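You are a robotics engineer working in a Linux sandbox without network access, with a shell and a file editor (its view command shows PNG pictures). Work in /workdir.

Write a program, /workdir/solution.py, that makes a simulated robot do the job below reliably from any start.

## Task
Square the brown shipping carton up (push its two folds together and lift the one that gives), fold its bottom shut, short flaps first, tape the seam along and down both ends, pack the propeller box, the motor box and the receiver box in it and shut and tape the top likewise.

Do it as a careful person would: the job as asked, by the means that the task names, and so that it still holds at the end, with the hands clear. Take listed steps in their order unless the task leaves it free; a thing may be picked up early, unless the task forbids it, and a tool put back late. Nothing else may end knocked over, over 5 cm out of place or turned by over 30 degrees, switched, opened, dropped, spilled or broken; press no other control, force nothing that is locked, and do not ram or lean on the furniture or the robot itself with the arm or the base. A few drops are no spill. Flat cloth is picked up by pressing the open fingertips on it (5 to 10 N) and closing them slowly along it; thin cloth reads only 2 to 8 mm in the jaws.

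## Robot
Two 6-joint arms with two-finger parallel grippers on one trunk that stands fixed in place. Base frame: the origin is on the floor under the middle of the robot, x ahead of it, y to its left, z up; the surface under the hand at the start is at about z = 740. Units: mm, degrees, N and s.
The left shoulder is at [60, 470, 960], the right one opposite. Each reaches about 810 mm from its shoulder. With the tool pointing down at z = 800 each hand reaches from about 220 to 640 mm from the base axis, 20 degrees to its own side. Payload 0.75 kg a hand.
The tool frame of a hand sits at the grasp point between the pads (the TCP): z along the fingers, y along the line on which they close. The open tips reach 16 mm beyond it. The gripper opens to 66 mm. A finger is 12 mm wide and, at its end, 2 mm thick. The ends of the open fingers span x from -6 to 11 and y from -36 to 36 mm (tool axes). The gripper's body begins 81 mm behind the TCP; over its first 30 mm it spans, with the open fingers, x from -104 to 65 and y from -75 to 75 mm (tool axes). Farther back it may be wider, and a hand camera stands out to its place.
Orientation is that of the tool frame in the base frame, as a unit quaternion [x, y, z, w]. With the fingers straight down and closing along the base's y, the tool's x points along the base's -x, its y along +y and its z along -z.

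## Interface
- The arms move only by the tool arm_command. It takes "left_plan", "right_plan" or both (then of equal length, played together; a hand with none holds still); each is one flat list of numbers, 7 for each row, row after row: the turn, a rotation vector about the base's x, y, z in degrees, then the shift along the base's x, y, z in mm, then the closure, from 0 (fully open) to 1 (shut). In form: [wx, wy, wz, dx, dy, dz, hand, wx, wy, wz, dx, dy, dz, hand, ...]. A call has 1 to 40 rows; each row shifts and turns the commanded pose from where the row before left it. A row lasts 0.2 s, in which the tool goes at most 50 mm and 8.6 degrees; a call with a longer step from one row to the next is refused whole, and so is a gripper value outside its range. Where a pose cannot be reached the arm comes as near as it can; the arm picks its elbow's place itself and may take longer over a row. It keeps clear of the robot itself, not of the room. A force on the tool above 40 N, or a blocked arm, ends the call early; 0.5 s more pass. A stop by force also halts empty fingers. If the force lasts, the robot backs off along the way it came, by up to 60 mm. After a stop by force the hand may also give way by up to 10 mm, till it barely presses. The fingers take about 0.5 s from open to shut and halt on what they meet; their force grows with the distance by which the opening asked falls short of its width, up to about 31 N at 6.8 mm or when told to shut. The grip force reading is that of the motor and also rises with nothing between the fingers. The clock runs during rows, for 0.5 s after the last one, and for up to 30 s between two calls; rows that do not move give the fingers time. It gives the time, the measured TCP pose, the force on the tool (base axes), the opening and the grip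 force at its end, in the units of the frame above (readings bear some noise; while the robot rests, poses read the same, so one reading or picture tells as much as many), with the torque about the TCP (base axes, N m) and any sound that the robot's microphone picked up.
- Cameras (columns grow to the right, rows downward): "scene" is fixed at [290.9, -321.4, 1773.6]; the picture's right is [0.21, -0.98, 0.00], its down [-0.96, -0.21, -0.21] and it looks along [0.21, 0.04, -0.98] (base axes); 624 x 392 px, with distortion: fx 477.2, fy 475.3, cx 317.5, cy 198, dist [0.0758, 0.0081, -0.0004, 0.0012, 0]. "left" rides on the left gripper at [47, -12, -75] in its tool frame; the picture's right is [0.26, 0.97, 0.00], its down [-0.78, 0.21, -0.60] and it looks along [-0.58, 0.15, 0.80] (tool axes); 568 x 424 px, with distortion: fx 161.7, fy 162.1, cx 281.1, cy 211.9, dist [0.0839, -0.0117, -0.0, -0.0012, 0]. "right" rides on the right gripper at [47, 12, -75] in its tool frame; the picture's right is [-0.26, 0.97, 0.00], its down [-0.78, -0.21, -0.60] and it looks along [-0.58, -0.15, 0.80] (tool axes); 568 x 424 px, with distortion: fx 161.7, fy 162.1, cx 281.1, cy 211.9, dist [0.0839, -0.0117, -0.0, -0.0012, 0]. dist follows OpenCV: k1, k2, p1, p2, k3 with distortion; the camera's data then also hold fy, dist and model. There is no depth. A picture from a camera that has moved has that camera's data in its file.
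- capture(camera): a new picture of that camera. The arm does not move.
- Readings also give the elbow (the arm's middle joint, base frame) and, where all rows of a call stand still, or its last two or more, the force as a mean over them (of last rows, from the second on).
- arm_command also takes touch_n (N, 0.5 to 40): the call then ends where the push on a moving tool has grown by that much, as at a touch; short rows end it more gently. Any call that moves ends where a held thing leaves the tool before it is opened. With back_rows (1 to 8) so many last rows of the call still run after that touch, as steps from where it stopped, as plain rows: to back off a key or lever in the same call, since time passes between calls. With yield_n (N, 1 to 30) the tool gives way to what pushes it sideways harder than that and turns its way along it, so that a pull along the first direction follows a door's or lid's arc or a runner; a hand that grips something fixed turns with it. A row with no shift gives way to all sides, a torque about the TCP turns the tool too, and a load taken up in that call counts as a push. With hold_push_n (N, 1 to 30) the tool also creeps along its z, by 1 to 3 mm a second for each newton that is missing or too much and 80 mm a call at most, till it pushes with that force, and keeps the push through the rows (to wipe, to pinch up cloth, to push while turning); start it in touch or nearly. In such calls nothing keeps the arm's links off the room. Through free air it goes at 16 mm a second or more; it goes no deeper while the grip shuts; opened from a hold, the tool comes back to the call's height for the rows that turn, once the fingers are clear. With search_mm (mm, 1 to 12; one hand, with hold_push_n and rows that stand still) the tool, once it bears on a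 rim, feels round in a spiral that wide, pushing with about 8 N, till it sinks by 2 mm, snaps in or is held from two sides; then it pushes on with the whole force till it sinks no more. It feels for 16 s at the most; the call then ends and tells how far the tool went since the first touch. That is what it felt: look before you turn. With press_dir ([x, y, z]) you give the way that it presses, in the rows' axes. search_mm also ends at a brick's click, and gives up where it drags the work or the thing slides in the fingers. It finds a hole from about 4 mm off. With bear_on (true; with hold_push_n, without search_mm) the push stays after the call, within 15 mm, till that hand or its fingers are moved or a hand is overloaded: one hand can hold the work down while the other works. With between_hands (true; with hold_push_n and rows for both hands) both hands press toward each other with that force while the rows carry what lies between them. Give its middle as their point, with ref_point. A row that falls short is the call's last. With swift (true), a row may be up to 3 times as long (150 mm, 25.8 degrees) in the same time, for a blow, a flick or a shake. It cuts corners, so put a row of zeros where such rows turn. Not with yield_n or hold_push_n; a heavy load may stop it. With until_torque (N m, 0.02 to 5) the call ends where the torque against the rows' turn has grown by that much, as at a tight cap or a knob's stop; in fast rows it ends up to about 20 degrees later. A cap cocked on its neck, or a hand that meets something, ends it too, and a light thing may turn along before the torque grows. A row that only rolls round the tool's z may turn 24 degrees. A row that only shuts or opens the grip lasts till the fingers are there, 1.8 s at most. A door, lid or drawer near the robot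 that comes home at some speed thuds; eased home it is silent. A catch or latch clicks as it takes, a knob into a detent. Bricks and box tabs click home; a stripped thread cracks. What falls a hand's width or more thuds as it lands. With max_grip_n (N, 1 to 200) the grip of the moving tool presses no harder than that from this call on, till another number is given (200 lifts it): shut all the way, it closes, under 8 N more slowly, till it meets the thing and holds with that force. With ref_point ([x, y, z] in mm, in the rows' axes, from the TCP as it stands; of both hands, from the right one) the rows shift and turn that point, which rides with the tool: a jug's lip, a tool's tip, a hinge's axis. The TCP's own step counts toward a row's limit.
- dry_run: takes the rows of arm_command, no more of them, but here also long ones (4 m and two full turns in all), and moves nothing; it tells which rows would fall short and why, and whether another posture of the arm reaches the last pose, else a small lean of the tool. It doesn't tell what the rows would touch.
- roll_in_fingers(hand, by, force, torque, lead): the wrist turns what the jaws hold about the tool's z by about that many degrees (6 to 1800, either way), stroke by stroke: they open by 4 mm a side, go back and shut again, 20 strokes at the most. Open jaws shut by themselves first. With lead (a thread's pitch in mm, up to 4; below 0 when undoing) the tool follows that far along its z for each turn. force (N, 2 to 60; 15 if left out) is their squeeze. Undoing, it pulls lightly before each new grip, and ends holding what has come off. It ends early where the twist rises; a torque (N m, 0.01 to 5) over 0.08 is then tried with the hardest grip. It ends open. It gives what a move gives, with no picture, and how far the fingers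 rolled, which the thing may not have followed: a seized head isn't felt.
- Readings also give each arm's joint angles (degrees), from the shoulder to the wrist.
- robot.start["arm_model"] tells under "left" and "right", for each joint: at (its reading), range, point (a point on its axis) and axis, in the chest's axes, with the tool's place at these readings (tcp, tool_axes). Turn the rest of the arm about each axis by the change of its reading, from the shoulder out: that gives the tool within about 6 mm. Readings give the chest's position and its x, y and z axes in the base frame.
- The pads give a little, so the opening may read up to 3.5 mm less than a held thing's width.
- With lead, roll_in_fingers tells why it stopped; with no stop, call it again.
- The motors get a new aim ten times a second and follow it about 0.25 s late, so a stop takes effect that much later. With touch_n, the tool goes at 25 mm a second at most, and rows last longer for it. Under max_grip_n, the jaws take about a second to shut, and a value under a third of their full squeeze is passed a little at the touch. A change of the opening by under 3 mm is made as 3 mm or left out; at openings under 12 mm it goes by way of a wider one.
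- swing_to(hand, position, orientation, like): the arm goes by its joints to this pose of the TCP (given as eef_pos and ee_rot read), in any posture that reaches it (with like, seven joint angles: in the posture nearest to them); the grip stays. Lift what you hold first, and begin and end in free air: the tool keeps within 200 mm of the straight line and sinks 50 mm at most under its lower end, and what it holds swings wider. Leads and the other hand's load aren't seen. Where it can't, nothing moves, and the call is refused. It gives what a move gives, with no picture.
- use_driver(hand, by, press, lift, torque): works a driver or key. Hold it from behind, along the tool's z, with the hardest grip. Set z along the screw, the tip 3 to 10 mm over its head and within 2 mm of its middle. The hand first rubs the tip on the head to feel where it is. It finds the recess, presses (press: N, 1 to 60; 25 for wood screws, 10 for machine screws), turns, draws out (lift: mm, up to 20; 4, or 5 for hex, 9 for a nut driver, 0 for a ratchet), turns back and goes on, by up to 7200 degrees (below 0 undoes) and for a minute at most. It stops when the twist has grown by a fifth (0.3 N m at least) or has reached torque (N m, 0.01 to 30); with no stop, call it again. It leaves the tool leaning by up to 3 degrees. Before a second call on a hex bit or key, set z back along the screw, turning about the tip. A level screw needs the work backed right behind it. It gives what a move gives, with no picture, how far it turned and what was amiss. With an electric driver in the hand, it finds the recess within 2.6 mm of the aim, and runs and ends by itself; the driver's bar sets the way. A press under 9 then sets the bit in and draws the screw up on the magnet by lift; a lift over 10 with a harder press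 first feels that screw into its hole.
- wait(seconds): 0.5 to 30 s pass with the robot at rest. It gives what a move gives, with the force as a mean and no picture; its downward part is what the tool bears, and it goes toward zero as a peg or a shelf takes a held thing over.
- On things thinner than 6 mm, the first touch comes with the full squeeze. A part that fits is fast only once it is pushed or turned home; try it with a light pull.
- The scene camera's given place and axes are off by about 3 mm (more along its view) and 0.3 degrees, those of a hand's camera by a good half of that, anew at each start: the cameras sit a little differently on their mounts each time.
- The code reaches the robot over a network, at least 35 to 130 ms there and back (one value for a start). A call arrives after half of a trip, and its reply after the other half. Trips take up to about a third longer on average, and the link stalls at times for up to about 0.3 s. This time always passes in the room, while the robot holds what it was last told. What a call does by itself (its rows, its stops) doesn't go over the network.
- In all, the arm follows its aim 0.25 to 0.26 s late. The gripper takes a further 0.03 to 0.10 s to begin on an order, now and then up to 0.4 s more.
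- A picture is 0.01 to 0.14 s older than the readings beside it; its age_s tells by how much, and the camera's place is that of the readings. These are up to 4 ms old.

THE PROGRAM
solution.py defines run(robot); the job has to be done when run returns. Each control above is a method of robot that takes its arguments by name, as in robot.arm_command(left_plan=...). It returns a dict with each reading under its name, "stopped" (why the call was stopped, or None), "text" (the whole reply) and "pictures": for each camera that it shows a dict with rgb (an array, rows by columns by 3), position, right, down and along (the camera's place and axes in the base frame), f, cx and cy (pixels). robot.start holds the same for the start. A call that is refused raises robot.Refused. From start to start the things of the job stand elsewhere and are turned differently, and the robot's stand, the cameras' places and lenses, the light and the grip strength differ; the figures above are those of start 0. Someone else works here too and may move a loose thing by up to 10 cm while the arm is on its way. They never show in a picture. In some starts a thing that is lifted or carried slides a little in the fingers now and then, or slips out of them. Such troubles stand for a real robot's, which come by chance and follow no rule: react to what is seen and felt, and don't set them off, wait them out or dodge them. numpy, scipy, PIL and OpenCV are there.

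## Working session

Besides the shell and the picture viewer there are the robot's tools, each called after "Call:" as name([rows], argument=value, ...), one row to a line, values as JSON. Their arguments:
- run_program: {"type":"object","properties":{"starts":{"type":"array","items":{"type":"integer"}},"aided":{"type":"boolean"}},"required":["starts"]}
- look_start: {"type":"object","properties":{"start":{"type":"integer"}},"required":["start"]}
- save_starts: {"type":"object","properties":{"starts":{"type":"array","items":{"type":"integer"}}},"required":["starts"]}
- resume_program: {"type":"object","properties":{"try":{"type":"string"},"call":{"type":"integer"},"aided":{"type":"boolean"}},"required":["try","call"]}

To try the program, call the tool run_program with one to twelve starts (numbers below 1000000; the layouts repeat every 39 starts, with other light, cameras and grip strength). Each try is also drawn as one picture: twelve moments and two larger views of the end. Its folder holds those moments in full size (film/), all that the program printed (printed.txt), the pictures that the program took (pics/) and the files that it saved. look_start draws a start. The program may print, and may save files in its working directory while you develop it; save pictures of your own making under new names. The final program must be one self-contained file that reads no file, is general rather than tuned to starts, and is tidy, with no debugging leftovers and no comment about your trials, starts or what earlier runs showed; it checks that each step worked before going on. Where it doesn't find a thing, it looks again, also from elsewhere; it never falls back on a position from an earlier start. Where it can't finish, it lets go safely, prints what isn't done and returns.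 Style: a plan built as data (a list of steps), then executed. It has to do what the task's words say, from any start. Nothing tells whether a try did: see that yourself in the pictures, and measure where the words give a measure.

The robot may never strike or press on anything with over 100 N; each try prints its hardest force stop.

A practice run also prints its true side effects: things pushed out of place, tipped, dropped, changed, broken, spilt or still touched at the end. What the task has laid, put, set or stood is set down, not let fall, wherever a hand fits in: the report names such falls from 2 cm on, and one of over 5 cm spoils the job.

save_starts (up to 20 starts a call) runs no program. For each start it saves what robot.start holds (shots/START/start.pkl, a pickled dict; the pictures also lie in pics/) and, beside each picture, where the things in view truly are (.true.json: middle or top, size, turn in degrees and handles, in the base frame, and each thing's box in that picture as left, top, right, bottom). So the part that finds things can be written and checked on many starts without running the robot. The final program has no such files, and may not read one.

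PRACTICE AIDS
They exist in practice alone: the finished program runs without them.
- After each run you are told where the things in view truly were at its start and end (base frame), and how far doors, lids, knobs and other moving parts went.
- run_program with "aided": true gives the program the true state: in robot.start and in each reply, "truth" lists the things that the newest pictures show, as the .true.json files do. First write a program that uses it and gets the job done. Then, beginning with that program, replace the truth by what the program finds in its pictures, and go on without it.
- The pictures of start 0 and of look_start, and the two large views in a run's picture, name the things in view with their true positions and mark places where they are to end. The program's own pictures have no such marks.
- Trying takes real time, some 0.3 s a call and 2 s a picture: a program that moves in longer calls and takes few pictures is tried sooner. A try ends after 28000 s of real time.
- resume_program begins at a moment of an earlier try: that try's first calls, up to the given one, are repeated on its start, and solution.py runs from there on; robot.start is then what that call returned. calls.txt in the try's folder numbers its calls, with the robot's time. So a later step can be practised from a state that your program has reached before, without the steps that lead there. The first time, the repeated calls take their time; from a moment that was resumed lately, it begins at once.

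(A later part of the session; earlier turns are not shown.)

View /tmp/m.png

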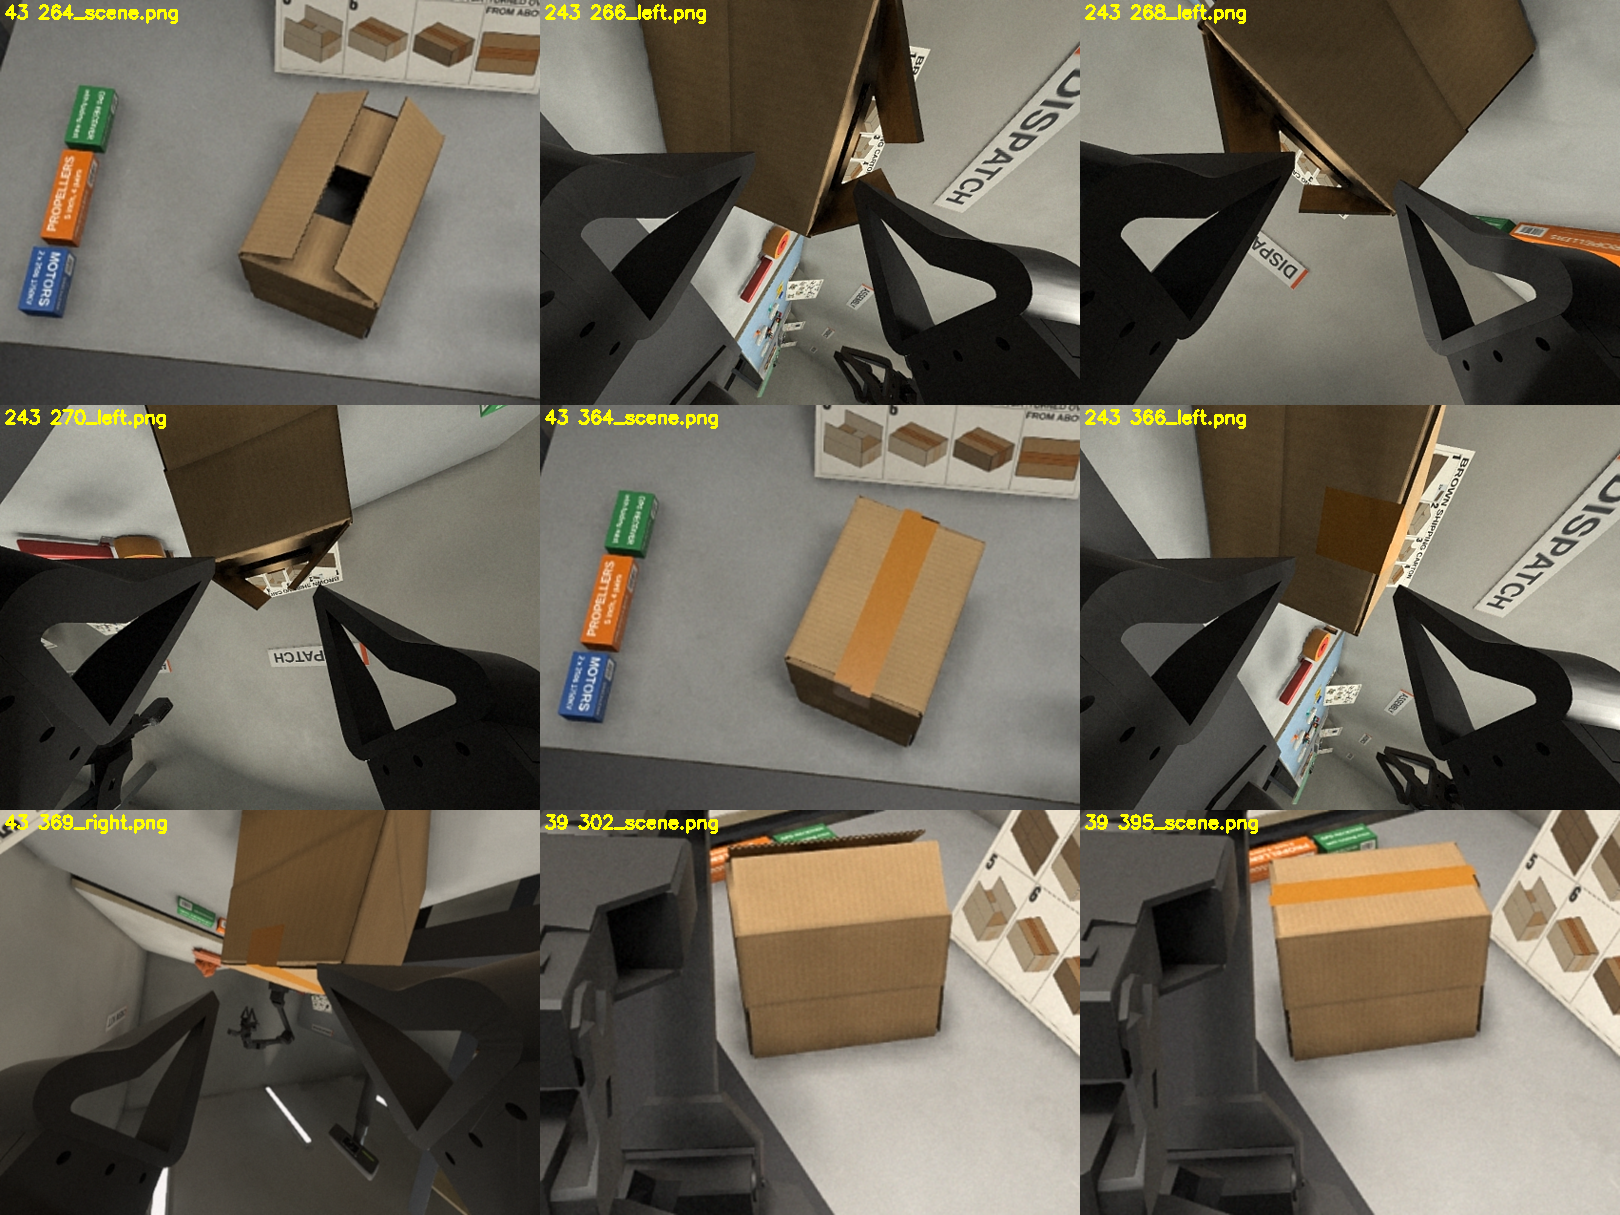

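```bash
cd /workdir && python3 - <<'EOF'
import cv2,numpy as np
P='/workdir/runs/121_start243/pics/'
def crop(f):
    im=cv2.imread(f); im=im[40:340,80:480]
    im=cv2.resize(im,(400,300),interpolation=cv2.INTER_CUBIC); cv2.putText(im,f[-13:],(4,18),0,.6,(0,255,255),2); return im
a=[193,197,202,206,212,220,230,240]; b=[299,303,307,311,317,325,335,343]
ims=[crop(P+f'{x}_right.png') for x in a[:4]+b[:4]+a[4:]+b[4:]]
cv2.imwrite('/tmp/m.png',np.vstack([np.hstack(ims[i:i+4]) for i in (0,4,8,12)]))
EOF
ls runs/121_start243/; grep -c . runs/121_start243/calls.txt
```

```text
calls.txt
film
film.png
pics
printed.txt
solution.py
557
```

View /tmp/m.png

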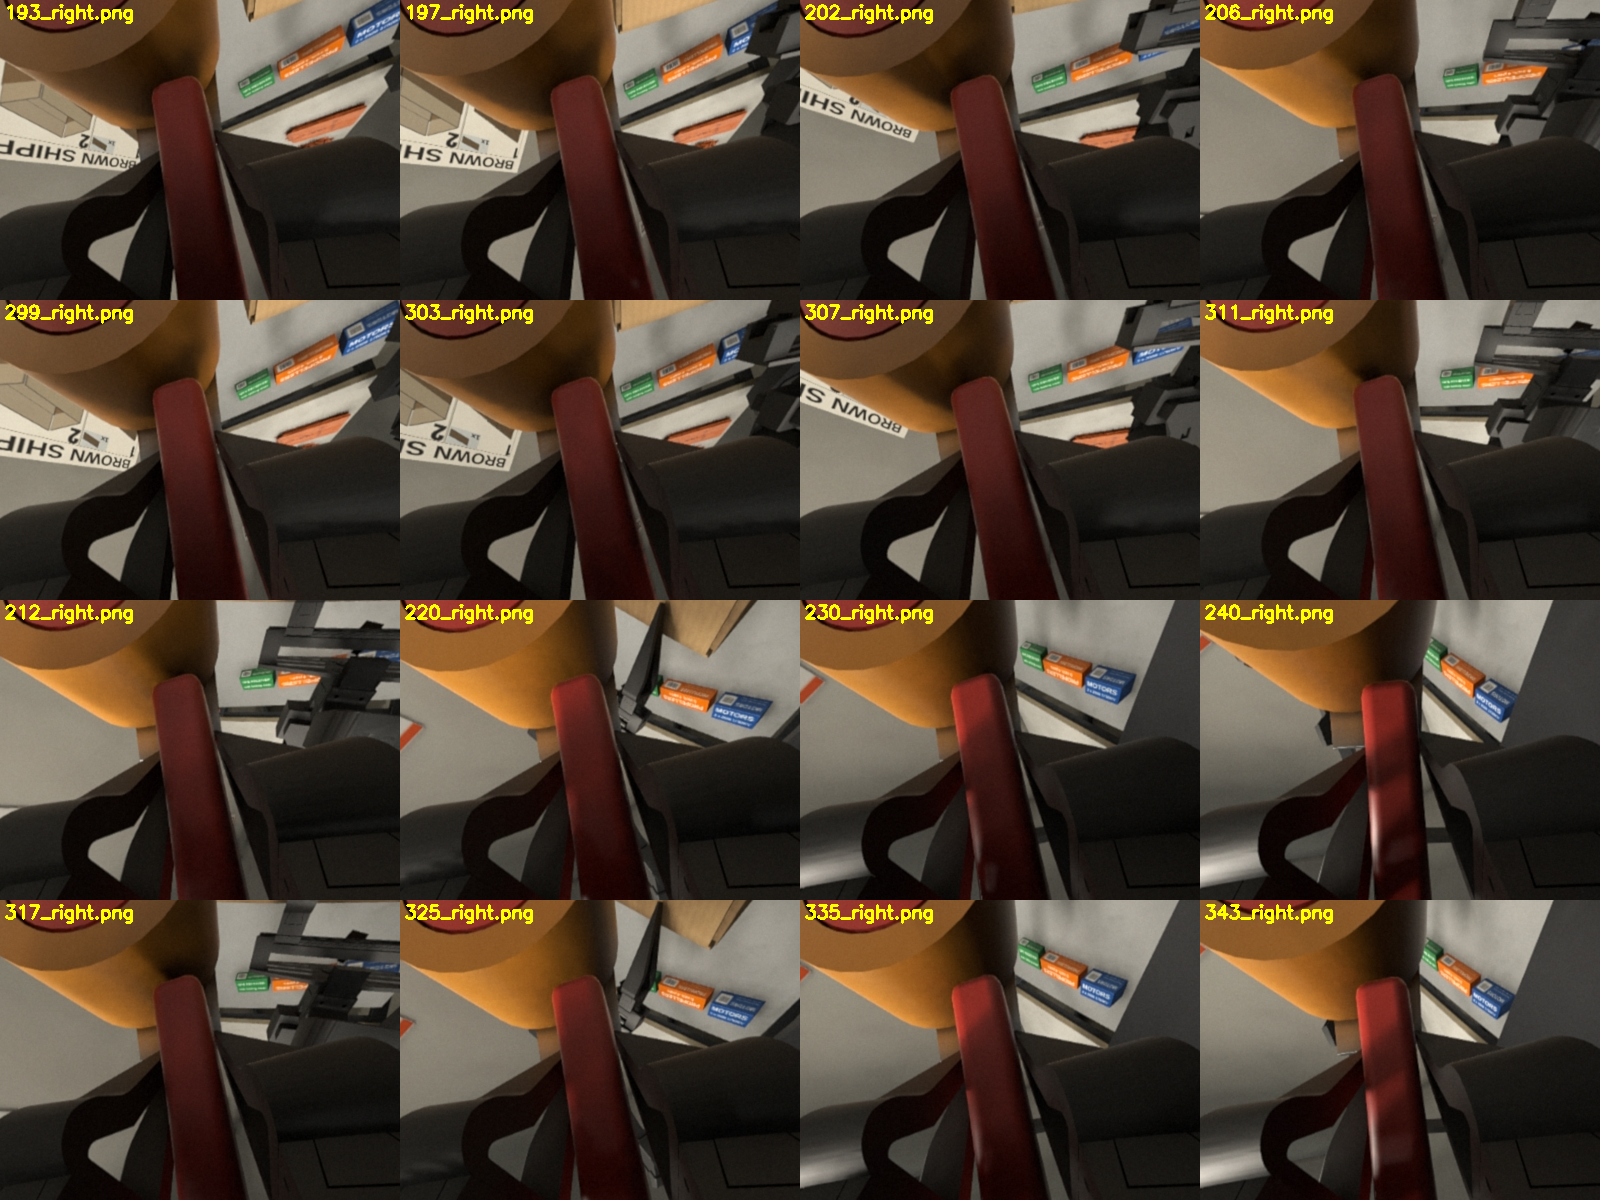

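```bash
cd /workdir; ls dev | head -80; grep -n "def " dev/job.py | head -150
```

```text
L
S
TE.py
TL
TS.py
V
__pycache__
boxset.py
build.py
core.py
core_085.py
core_116.py
crop.py
drop.py
eye.py
eye_080.py
eye_082.py
eye_100.py
eye_101.py
eye_109.py
eye_116.py
fric.py
geo.py
gun.py
head.txt
job.py
job_066.py
job_067.py
job_069.py
job_075.py
job_080.py
job_082.py
job_083.py
job_085.py
job_090.py
job_100.py
job_101.py
job_105.py
job_109.py
job_116.py
job_119.py
job_121.py
lay.py
lib.py
mo.py
mont.py
ortho.py
pics.py
pk_stub.py
plan.py
rig.py
sol_dev.py
solution_088.py
solution_101.py
solution_116.py
solution_121.py
tp.py
unused.py
12:def lookout(x, y):
17:def survey_poses(hand, middle, gaze, count=5):
32:def pressing(spot, yaw, lean, width=SPAN):
38:def reaching(hand, spot, width=SPAN, yaw=None):
48:def flap_grip(hinge, axes, outward, bend, fan, reach):
64:def room(hand, p, R, solids):
72:def roomiest(ways, solids):
78:def limb(hand, q, load):
86:def whole_arm(hand, q, load):
91:def resting_pose(hand, eye):
103:def route(hand, start, end, load, solids):
107:    def gap(q):
110:    def clear(a, b, need=30):
128:def wall_lookouts(hand, mount, spot, outward, solids):
144:def slant(yaw, lean):
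154:def gun_way(place, spin):
161:def easy_gun_way(place):
170:def handy_gun_place(place):
177:def handle_grip(place, face, along, ahead, up, lean, jaws=1):
192:def gun_pose(roller, travel, pitch, grip=GUN_GRIP, hand=GUN_TOOL):
209:def wall_grips(place, height, roll, push=0, gap=0):
219:def box_grip(foot, yaw, size, lean, along):
225:def drags(hand, size, place):
251:def apart(a, b, period=360):
256:def together(stages):
272:    def __init__(self, robot):
284:    def station(self, name):
291:    def rim_middle(self):
294:    def fixtures(self):
297:    def obstacles(self, but=None):
307:    def travel(self, within=9, **goals):
316:    def arms(self, view):
321:    def glimpse(self, least):
330:    def approach(self, within=9, **goals):
341:    def withdraw(self, *hands):
345:    def resting(self, hand):
348:    def recover(self):
373:    def unload(self, hand):
378:    def views(self, first, hand, places):
391:    def see_blank(self):
400:    def see_carton(self, spread=CARTON_DOUBT):
409:    def see_box(self, name, hand, *first):
418:    def sight_gun(self, views):
434:    def see_gun(self, hand, *first):
441:    def calibrate(self):
454:    def survey(self):
469:    def cramped(self):
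476:    def make_room(self):
493:    def roomy(self):
498:    def draw_near(self, name):
527:    def grip_for(self, name, grips):
534:    def pick(self, name, grips):
568:    def release(self, spare=SPAN):
577:    def row(self):
581:    def free_place(self, size, grips, row):
592:    def set_down(self):
607:    def park(self, name):
615:    def clear_table(self):
621:    def table_clear(self):
628:    def inside(self, step):
633:    def pack(self, name):
647:    def close_up(self):
668:    def packed(self, name):
677:    def drag(self, ways, solids):
688:    def place_blank(self):
703:    def opening_grips(self, x, y, yaw, rise, lift, angle, back_bend, front_bend, pull):
715:    def catch_flap(self):
745:    def pull_open(self):
772:    def stands(self):
781:    def fold_grips(self, middle, diagonal, angle, depth, width, push):
792:    def push_folds(self):
824:    def square_up(self):
832:    def square(self):
837:    def fold_short(self):
871:    def short_flaps_down(self):
874:    def slide(self, station):
881:        def grips(outward, along, fan, roll):
888:        def worth(choice):
908:    def fold_long(self):
913:        def on_flap(inward, bend, reach):
918:        def left(bend, reach, force):
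923:        def right(bend, reach, force):
958:    def grasp_handle(self, pose, within):
965:    def fetch_handle(self, p, R):
974:    def move_gun(self, goal):
983:    def tip_gun(self):
992:    def drag_gun(self, goal):
1009:    def swing_gun(self):
1019:    def take_gun(self):
1042:    def feel_gun(self):
1046:        def pose(slip):
1058:    def roller_at(self, along, up, pitch, forward_push=0, upward_push=0):
1064:    def roll(self, way):
1072:    def tape(self):
1096:    def return_gun(self):
1106:    def tidy_up(self):
1112:    def tidy(self):
1117:    def sealed(self):
1124:    def tape_shows(self):
1142:    def turn_over(self):
1158:    def turned(self):
1161:    def spread_flaps(self):
1179:    def flaps_spread(self):
1212:def perform(job, stage):
1214:    def call(method, *arguments):
1237:def run(robot):
```

```bash
cd /workdir; cat dev/core.py
```

```text
import math
import re
from collections import namedtuple
from contextlib import suppress
from itertools import chain, product

import cv2
import numpy as np
from scipy.optimize import least_squares
from scipy.spatial.transform import Rotation

A = np.array
X, Y, Z = np.eye(3)
norm = np.linalg.norm
TABLE = 740.0
HANDS = ("left", "right")


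class Trouble(Exception):
    """A step did not work."""


# ---------------------------------------------------------------- geometry

def unit(v):
    return A(v, float) / norm(v)


def level(v):
    return unit(v * A([1, 1, 0]))


def cs(deg):
    return math.cos(math.radians(deg)), math.sin(math.radians(deg))


def wrap(deg, period=360):
    return (deg + period / 2) % period - period / 2


def turn(vector):
    return Rotation.from_rotvec(np.radians(vector)).as_matrix()


def rotvec(R):
    return np.degrees(Rotation.from_matrix(R).as_rotvec())


def heading(deg):
    return A([*cs(deg), 0])


def bearing(v):
    return math.degrees(math.atan2(v[1], v[0]))


def at(p, z):
    return A([p[0], p[1], z], float)


def tool(z, y):
    """Tool axes with the fingers along z, closing as nearly as possible along y."""
    z = unit(z)
    y = unit(y - z * (y @ z))
    return np.column_stack([np.cross(y, z), y, z])


def lowest(R, width=66):
    """How far the fingertips reach below the grasp point."""
    return -min(R[2] @ [x, y * (width / 2 + 3), 16] for x in (-3, 10) for y in (-1, 1))


def leaning(toward, lean, y):
    """Tool axes that point down, the tips swung by lean toward a level direction."""
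    k, s = cs(lean)
    return tool(s * toward - k * Z, y)


# ---------------------------------------------------------------- arms

SHOULDER = {"left": A([60, 470, 960.0]), "right": A([60, -470, 960.0])}
UPPER_ARM, FOREARM, HAND, TIP, SPAN = A([59.5, 0, 300]), 300.0, 199.8, 16.0, 66.0
LIMITS = A([[-175, -104, 2, -175, -105, -175], [175, 70, 178, 175, 126, 175]])
FRICTION = A([0.12, 0.58, 0.47, 0.22, 0.25, 0.18])
SAG = A([0, 0.7, 0.5, 0, 0, 0])
COMPLIANCE = A([0.8, 0.22, 0.26, 1.2, 0.4, 1.2])
NO_PUSH = np.zeros(3)


def forward(hand, q):
    upper = turn(Z * q[0]) @ turn(Y * q[1])
    fore = upper @ turn(Y * q[2])
    R = fore @ turn(Z * q[3]) @ turn(Y * q[4]) @ turn(Z * q[5])
    return SHOULDER[hand] + upper @ UPPER_ARM + FOREARM * fore[:, 2] + HAND * R[:, 2], R


def inverse(hand, p, R, near=None):
    """Joint angles for a pose (wrist bent down, or nearest to near); None if out of reach."""
    w = p - HAND * R[:, 2] - SHOULDER[hand]
    d, up = norm(w), norm(UPPER_ARM)
    if not 100 < d < up + FOREARM - 1:
        return None
    crank = math.atan2(UPPER_ARM[0], UPPER_ARM[2])
    pitch = math.atan2(norm(w[:2]), w[2]) - math.acos((up ** 2 + d * d - FOREARM ** 2) / (2 * up * d))
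    elbow = math.pi - math.acos((up ** 2 + FOREARM ** 2 - d * d) / (2 * up * FOREARM))
    arm = np.degrees([math.atan2(w[1], w[0]), pitch - crank, elbow + crank])
    M = (turn(Z * arm[0]) @ turn(Y * (arm[1] + arm[2]))).T @ R
    wrist = np.degrees([math.atan2(M[1, 2], M[0, 2]), math.acos(np.clip(M[2, 2], -1, 1)),
                        math.atan2(M[2, 1], -M[2, 0])])
    flipped = wrap(wrist * [1, -1, 1] + [180, 0, 180])
    if near is not None and abs(wrap(flipped - near[3:])).sum() < abs(wrap(wrist - near[3:])).sum():
        wrist = flipped
    return np.r_[arm, wrist]


def give(hand, q, forces):
    """By how many degrees the joints give when the hand exerts forces, each at a point in tool axes."""
    forces = [(point, force) for point, force in forces if force.any()]
    if not forces:
        return np.zeros(6)
    poses = [forward(hand, q + step) for step in np.eye(7, 6)]
    work = A([sum((p + R @ point) @ force for point, force in forces) for p, R in poses])
    return COMPLIANCE * (work[:6] - work[6]) / math.radians(1000)


def ease(hand, p, R):
    """Degrees by which a pose keeps clear of the joint limits and of a straight wrist."""
    q = inverse(hand, p, R)
    if q is None:
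        return -99
    return min(*(q - LIMITS[0]), *(LIMITS[1] - q), q[2] - 40, 168 - q[2], q[4] - 8, 160 - abs(q[3]))


class Arm:
    """One arm: its readings, and the rows that lead it to a pose despite sag and joint friction."""
    astray, point, weight, bent = False, NO_PUSH, (NO_PUSH, NO_PUSH), np.zeros(6)  #D

    def __init__(self, hand, reply):
        self.hand, self.offset = hand, np.zeros(6)
        self.read(reply)
        self.sag, self.side, self.bent = SAG.copy(), np.zeros(6), np.zeros(6)
        self.grip, self.push, self.point, self.weight = 0.0, NO_PUSH, NO_PUSH, (NO_PUSH, NO_PUSH)
        self.astray = False  # whether a row has fallen short, so that the commanded pose is in doubt
        self.command = forward(hand, self.q - SAG)
        self.aim, self.goal = self.q, (self.p, self.R)

    def read(self, reply):
        hand = self.hand
        self.width = reply[hand + "_width"]
        self.force = A(reply[hand + "_wrist_force"])  #D
        joints = A(reply[hand + "_joint angles"])[[0, 1, 3, 4, 5, 6]]
        if hand == "left":
            joints = joints * [-1, 1, 1, -1, 1, -1]
        q = inverse(hand, A(reply[hand + "_eef_pos"]), Rotation.from_quat(reply[hand + "_ee_rot"]).as_matrix(), joints)
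        self.q = (joints if q is None else q) + self.offset
        self.p, self.R = forward(hand, self.q)

    def correct(self, by):
        """Take into account that the joints truly stand by this much beyond their readings."""
        self.offset, self.q, self.aim = self.offset + by, self.q + by, self.aim + by
        self.goal = self.p, self.R = forward(self.hand, self.q)

    def solve(self, p, R, near):
        q = inverse(self.hand, p, R, near)
        if q is None or (q < LIMITS[0]).any() or (q > LIMITS[1]).any():
            raise Trouble(f"the {self.hand} hand cannot reach {p.round()}")
        return q

    def line(self, q0, p, R, steps):
        """Joint angles along the straight way from q0 to a pose."""
        p0, R0 = forward(self.hand, q0)
        way = [q0]
        for t in np.arange(1, steps + 1) / steps:
            way.append(self.solve(p0 + t * (p - p0), turn(t * rotvec(R @ R0.T)) @ R0, way[-1]))
            if abs(way[-1] - way[-2]).max() > 60:
                raise Trouble(f"the {self.hand} wrist would whip round near {p.round()}")
        return way[1:]

    def row(self, q, grip, push):
        bent = give(self.hand, q, [(self.point, push), self.weight])
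        loaded = q + bent
        self.side = np.clip(self.side + (loaded - self.aim - self.bent) / 0.08, -1, 1)
        self.aim, self.bent, self.grip, self.push = q, bent, grip, push
        (p0, R0), (p, R) = self.command, forward(self.hand, loaded - self.offset - self.sag + FRICTION * self.side)
        step = np.r_[rotvec(R @ R0.T), p - p0]
        step /= max(1, norm(step[:3]) / 8.5, norm(step[3:]) / 49)
        self.command = p0 + step[3:], turn(step[:3]) @ R0
        return [*step, grip]

    def learn(self):
        """After a move through free air: take what is left of the error for sag."""
        if self.astray:
            self.command = forward(self.hand, self.q + self.bent - self.offset - self.sag + FRICTION * self.side)
            self.aim, self.astray = self.q, False
        gain = 0.5 if norm(self.p - self.goal[0]) < 6 else 0.85
        self.sag = np.clip(self.sag + gain * wrap(self.q - self.aim) * (abs(self.side) > 0.9), SAG - 1.5, SAG + 1.5)
        if abs(self.q[4]) < 15:
            self.sag[[3, 5]] = 0
        self.aim = self.q

    def halt(self):
        self.command, self.goal = forward(self.hand, self.q - self.offset), (self.p, self.R)
        self.aim, self.side, self.bent, self.push = self.q, np.zeros(6), np.zeros(6), NO_PUSH


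class Body:
    """Both arms. A waypoint is (position, axes, closure, force to exert); None keeps what the one before had."""

    def __init__(self, robot):
        self.robot = robot
        self.arms = {hand: Arm(hand, robot.start) for hand in HANDS}
        self.heard = []

    def __getitem__(self, hand):
        return self.arms[hand]

    def rows(self, plans, speed, by_joints):
        count = max(map(len, plans.values()))
        state = {hand: (self[hand].aim, *self[hand].goal, self[hand].grip, self[hand].push) for hand in plans}
        ways = {hand: [] for hand in plans}
        for i in range(count):
            targets, steps = {}, 1
            for hand, plan in plans.items():
                q0, *old = state[hand]
                new = (*plan[min(i, len(plan) - 1)], None, None, None)
                p, R, grip, push = targets[hand] = [o if n is None else n for o, n in zip(old, new)]
                poses = [forward(hand, q0), (p, R)]
                steps = max(steps, math.ceil(norm(push - old[3]) / 5))
                if by_joints:
                    poses = [forward(hand, q) for q in np.linspace(q0, self[hand].solve(p, R, None), 9)]
                for (p0, R0), (p1, R1) in zip(poses, poses[1:]):
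                    need = max(norm(p1 - p0) / speed, norm(rotvec(R1 @ R0.T)) / min(6.5, 1.5 + speed / 4))
                    steps = max(steps, math.ceil(need * (len(poses) - 1) - 1e-3))
            for hand, (p, R, grip, push) in targets.items():
                arm, (q0, *_, push0) = self[hand], state[hand]
                way = np.linspace(q0, arm.solve(p, R, None), steps + 1)[1:] if by_joints else arm.line(q0, p, R, steps)
                ways[hand] += [(q, grip, f) for q, f in zip(way, np.linspace(push0, push, steps + 1)[1:])]
                state[hand] = way[-1], p, R, grip, push
        for hand in plans:
            self[hand].goal = state[hand][1:3]
        return {hand: [self[hand].row(*step) for step in way] for hand, way in ways.items()}

    def move(self, speed=36, hold=0, by_joints=False, free=False, **plans):
        """Play waypoints at speed mm a row."""
        rows = self.rows({h: p if isinstance(p, list) else [p] for h, p in plans.items()}, speed, by_joints)
        for hand in rows:
            rows[hand] += [[0] * 6 + [self[hand].grip]] * hold
        reply, lost = self.play(rows)
        for hand, arm in self.arms.items():
            arm.read(reply)
            if reply["stopped"] or (lost and hand in rows):
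                arm.halt()
                arm.astray = not reply["stopped"]
            elif free and hand in rows:
                arm.learn()
        self.log(reply, plans)  #D
        if reply["stopped"] or lost:
            raise Trouble(reply["stopped"] or "the way is out of reach")

    def play(self, rows):
        """Send rows, going on after one that falls a little short. Returns the last reply and whether the way is lost."""
        done, missed, self.heard = 0, 0, []
        while True:
            reply = self.robot.arm_command(
                **{hand + "_plan": [float(v) for row in part[done:done + 40] for v in row] for hand, part in rows.items()})
            self.heard += str(reply.get("heard") or "").replace(",", " ").split()
            short = re.findall(r"(left|right) hand out of reach\D*(\d+).*?short by ([\d.]+) mm and ([\d.]+)", reply["text"])
            for hand, _, mm, degrees in short:
                print('    SHORT', hand, _, mm, degrees, [v for k, v in reply.items() if 'reach' in k])  #D
                self[hand].astray, missed = True, missed + float(mm) + 3 * float(degrees) + 1
            done += int(short[0][1]) if short else 40
            if reply["stopped"] or missed > 45 or done >= max(map(len, rows.values())):
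                return reply, missed > 45

    def log(self, reply, plans): pass  #D
#D
    def go(self, within=2.5, **how):
        """Move through free air and make up for what is left of the error."""
        self.move(free=True, **how)
        for _ in range(2):
            off = {h: (None,) for h in HANDS if h in how and self.lag(h) > within}
            if off:
                self.move(speed=3, free=True, **off)

    def lag(self, *hands):
        """How far the worst of these hands is from where it was sent."""
        return max(norm(self[hand].p - self[hand].goal[0]) for hand in hands)

    def shift(self, hand, by, grip=None, push=None):
        """The waypoint that lies by a step from the hand's last one."""
        return self[hand].goal[0] + by, None, grip, push
```

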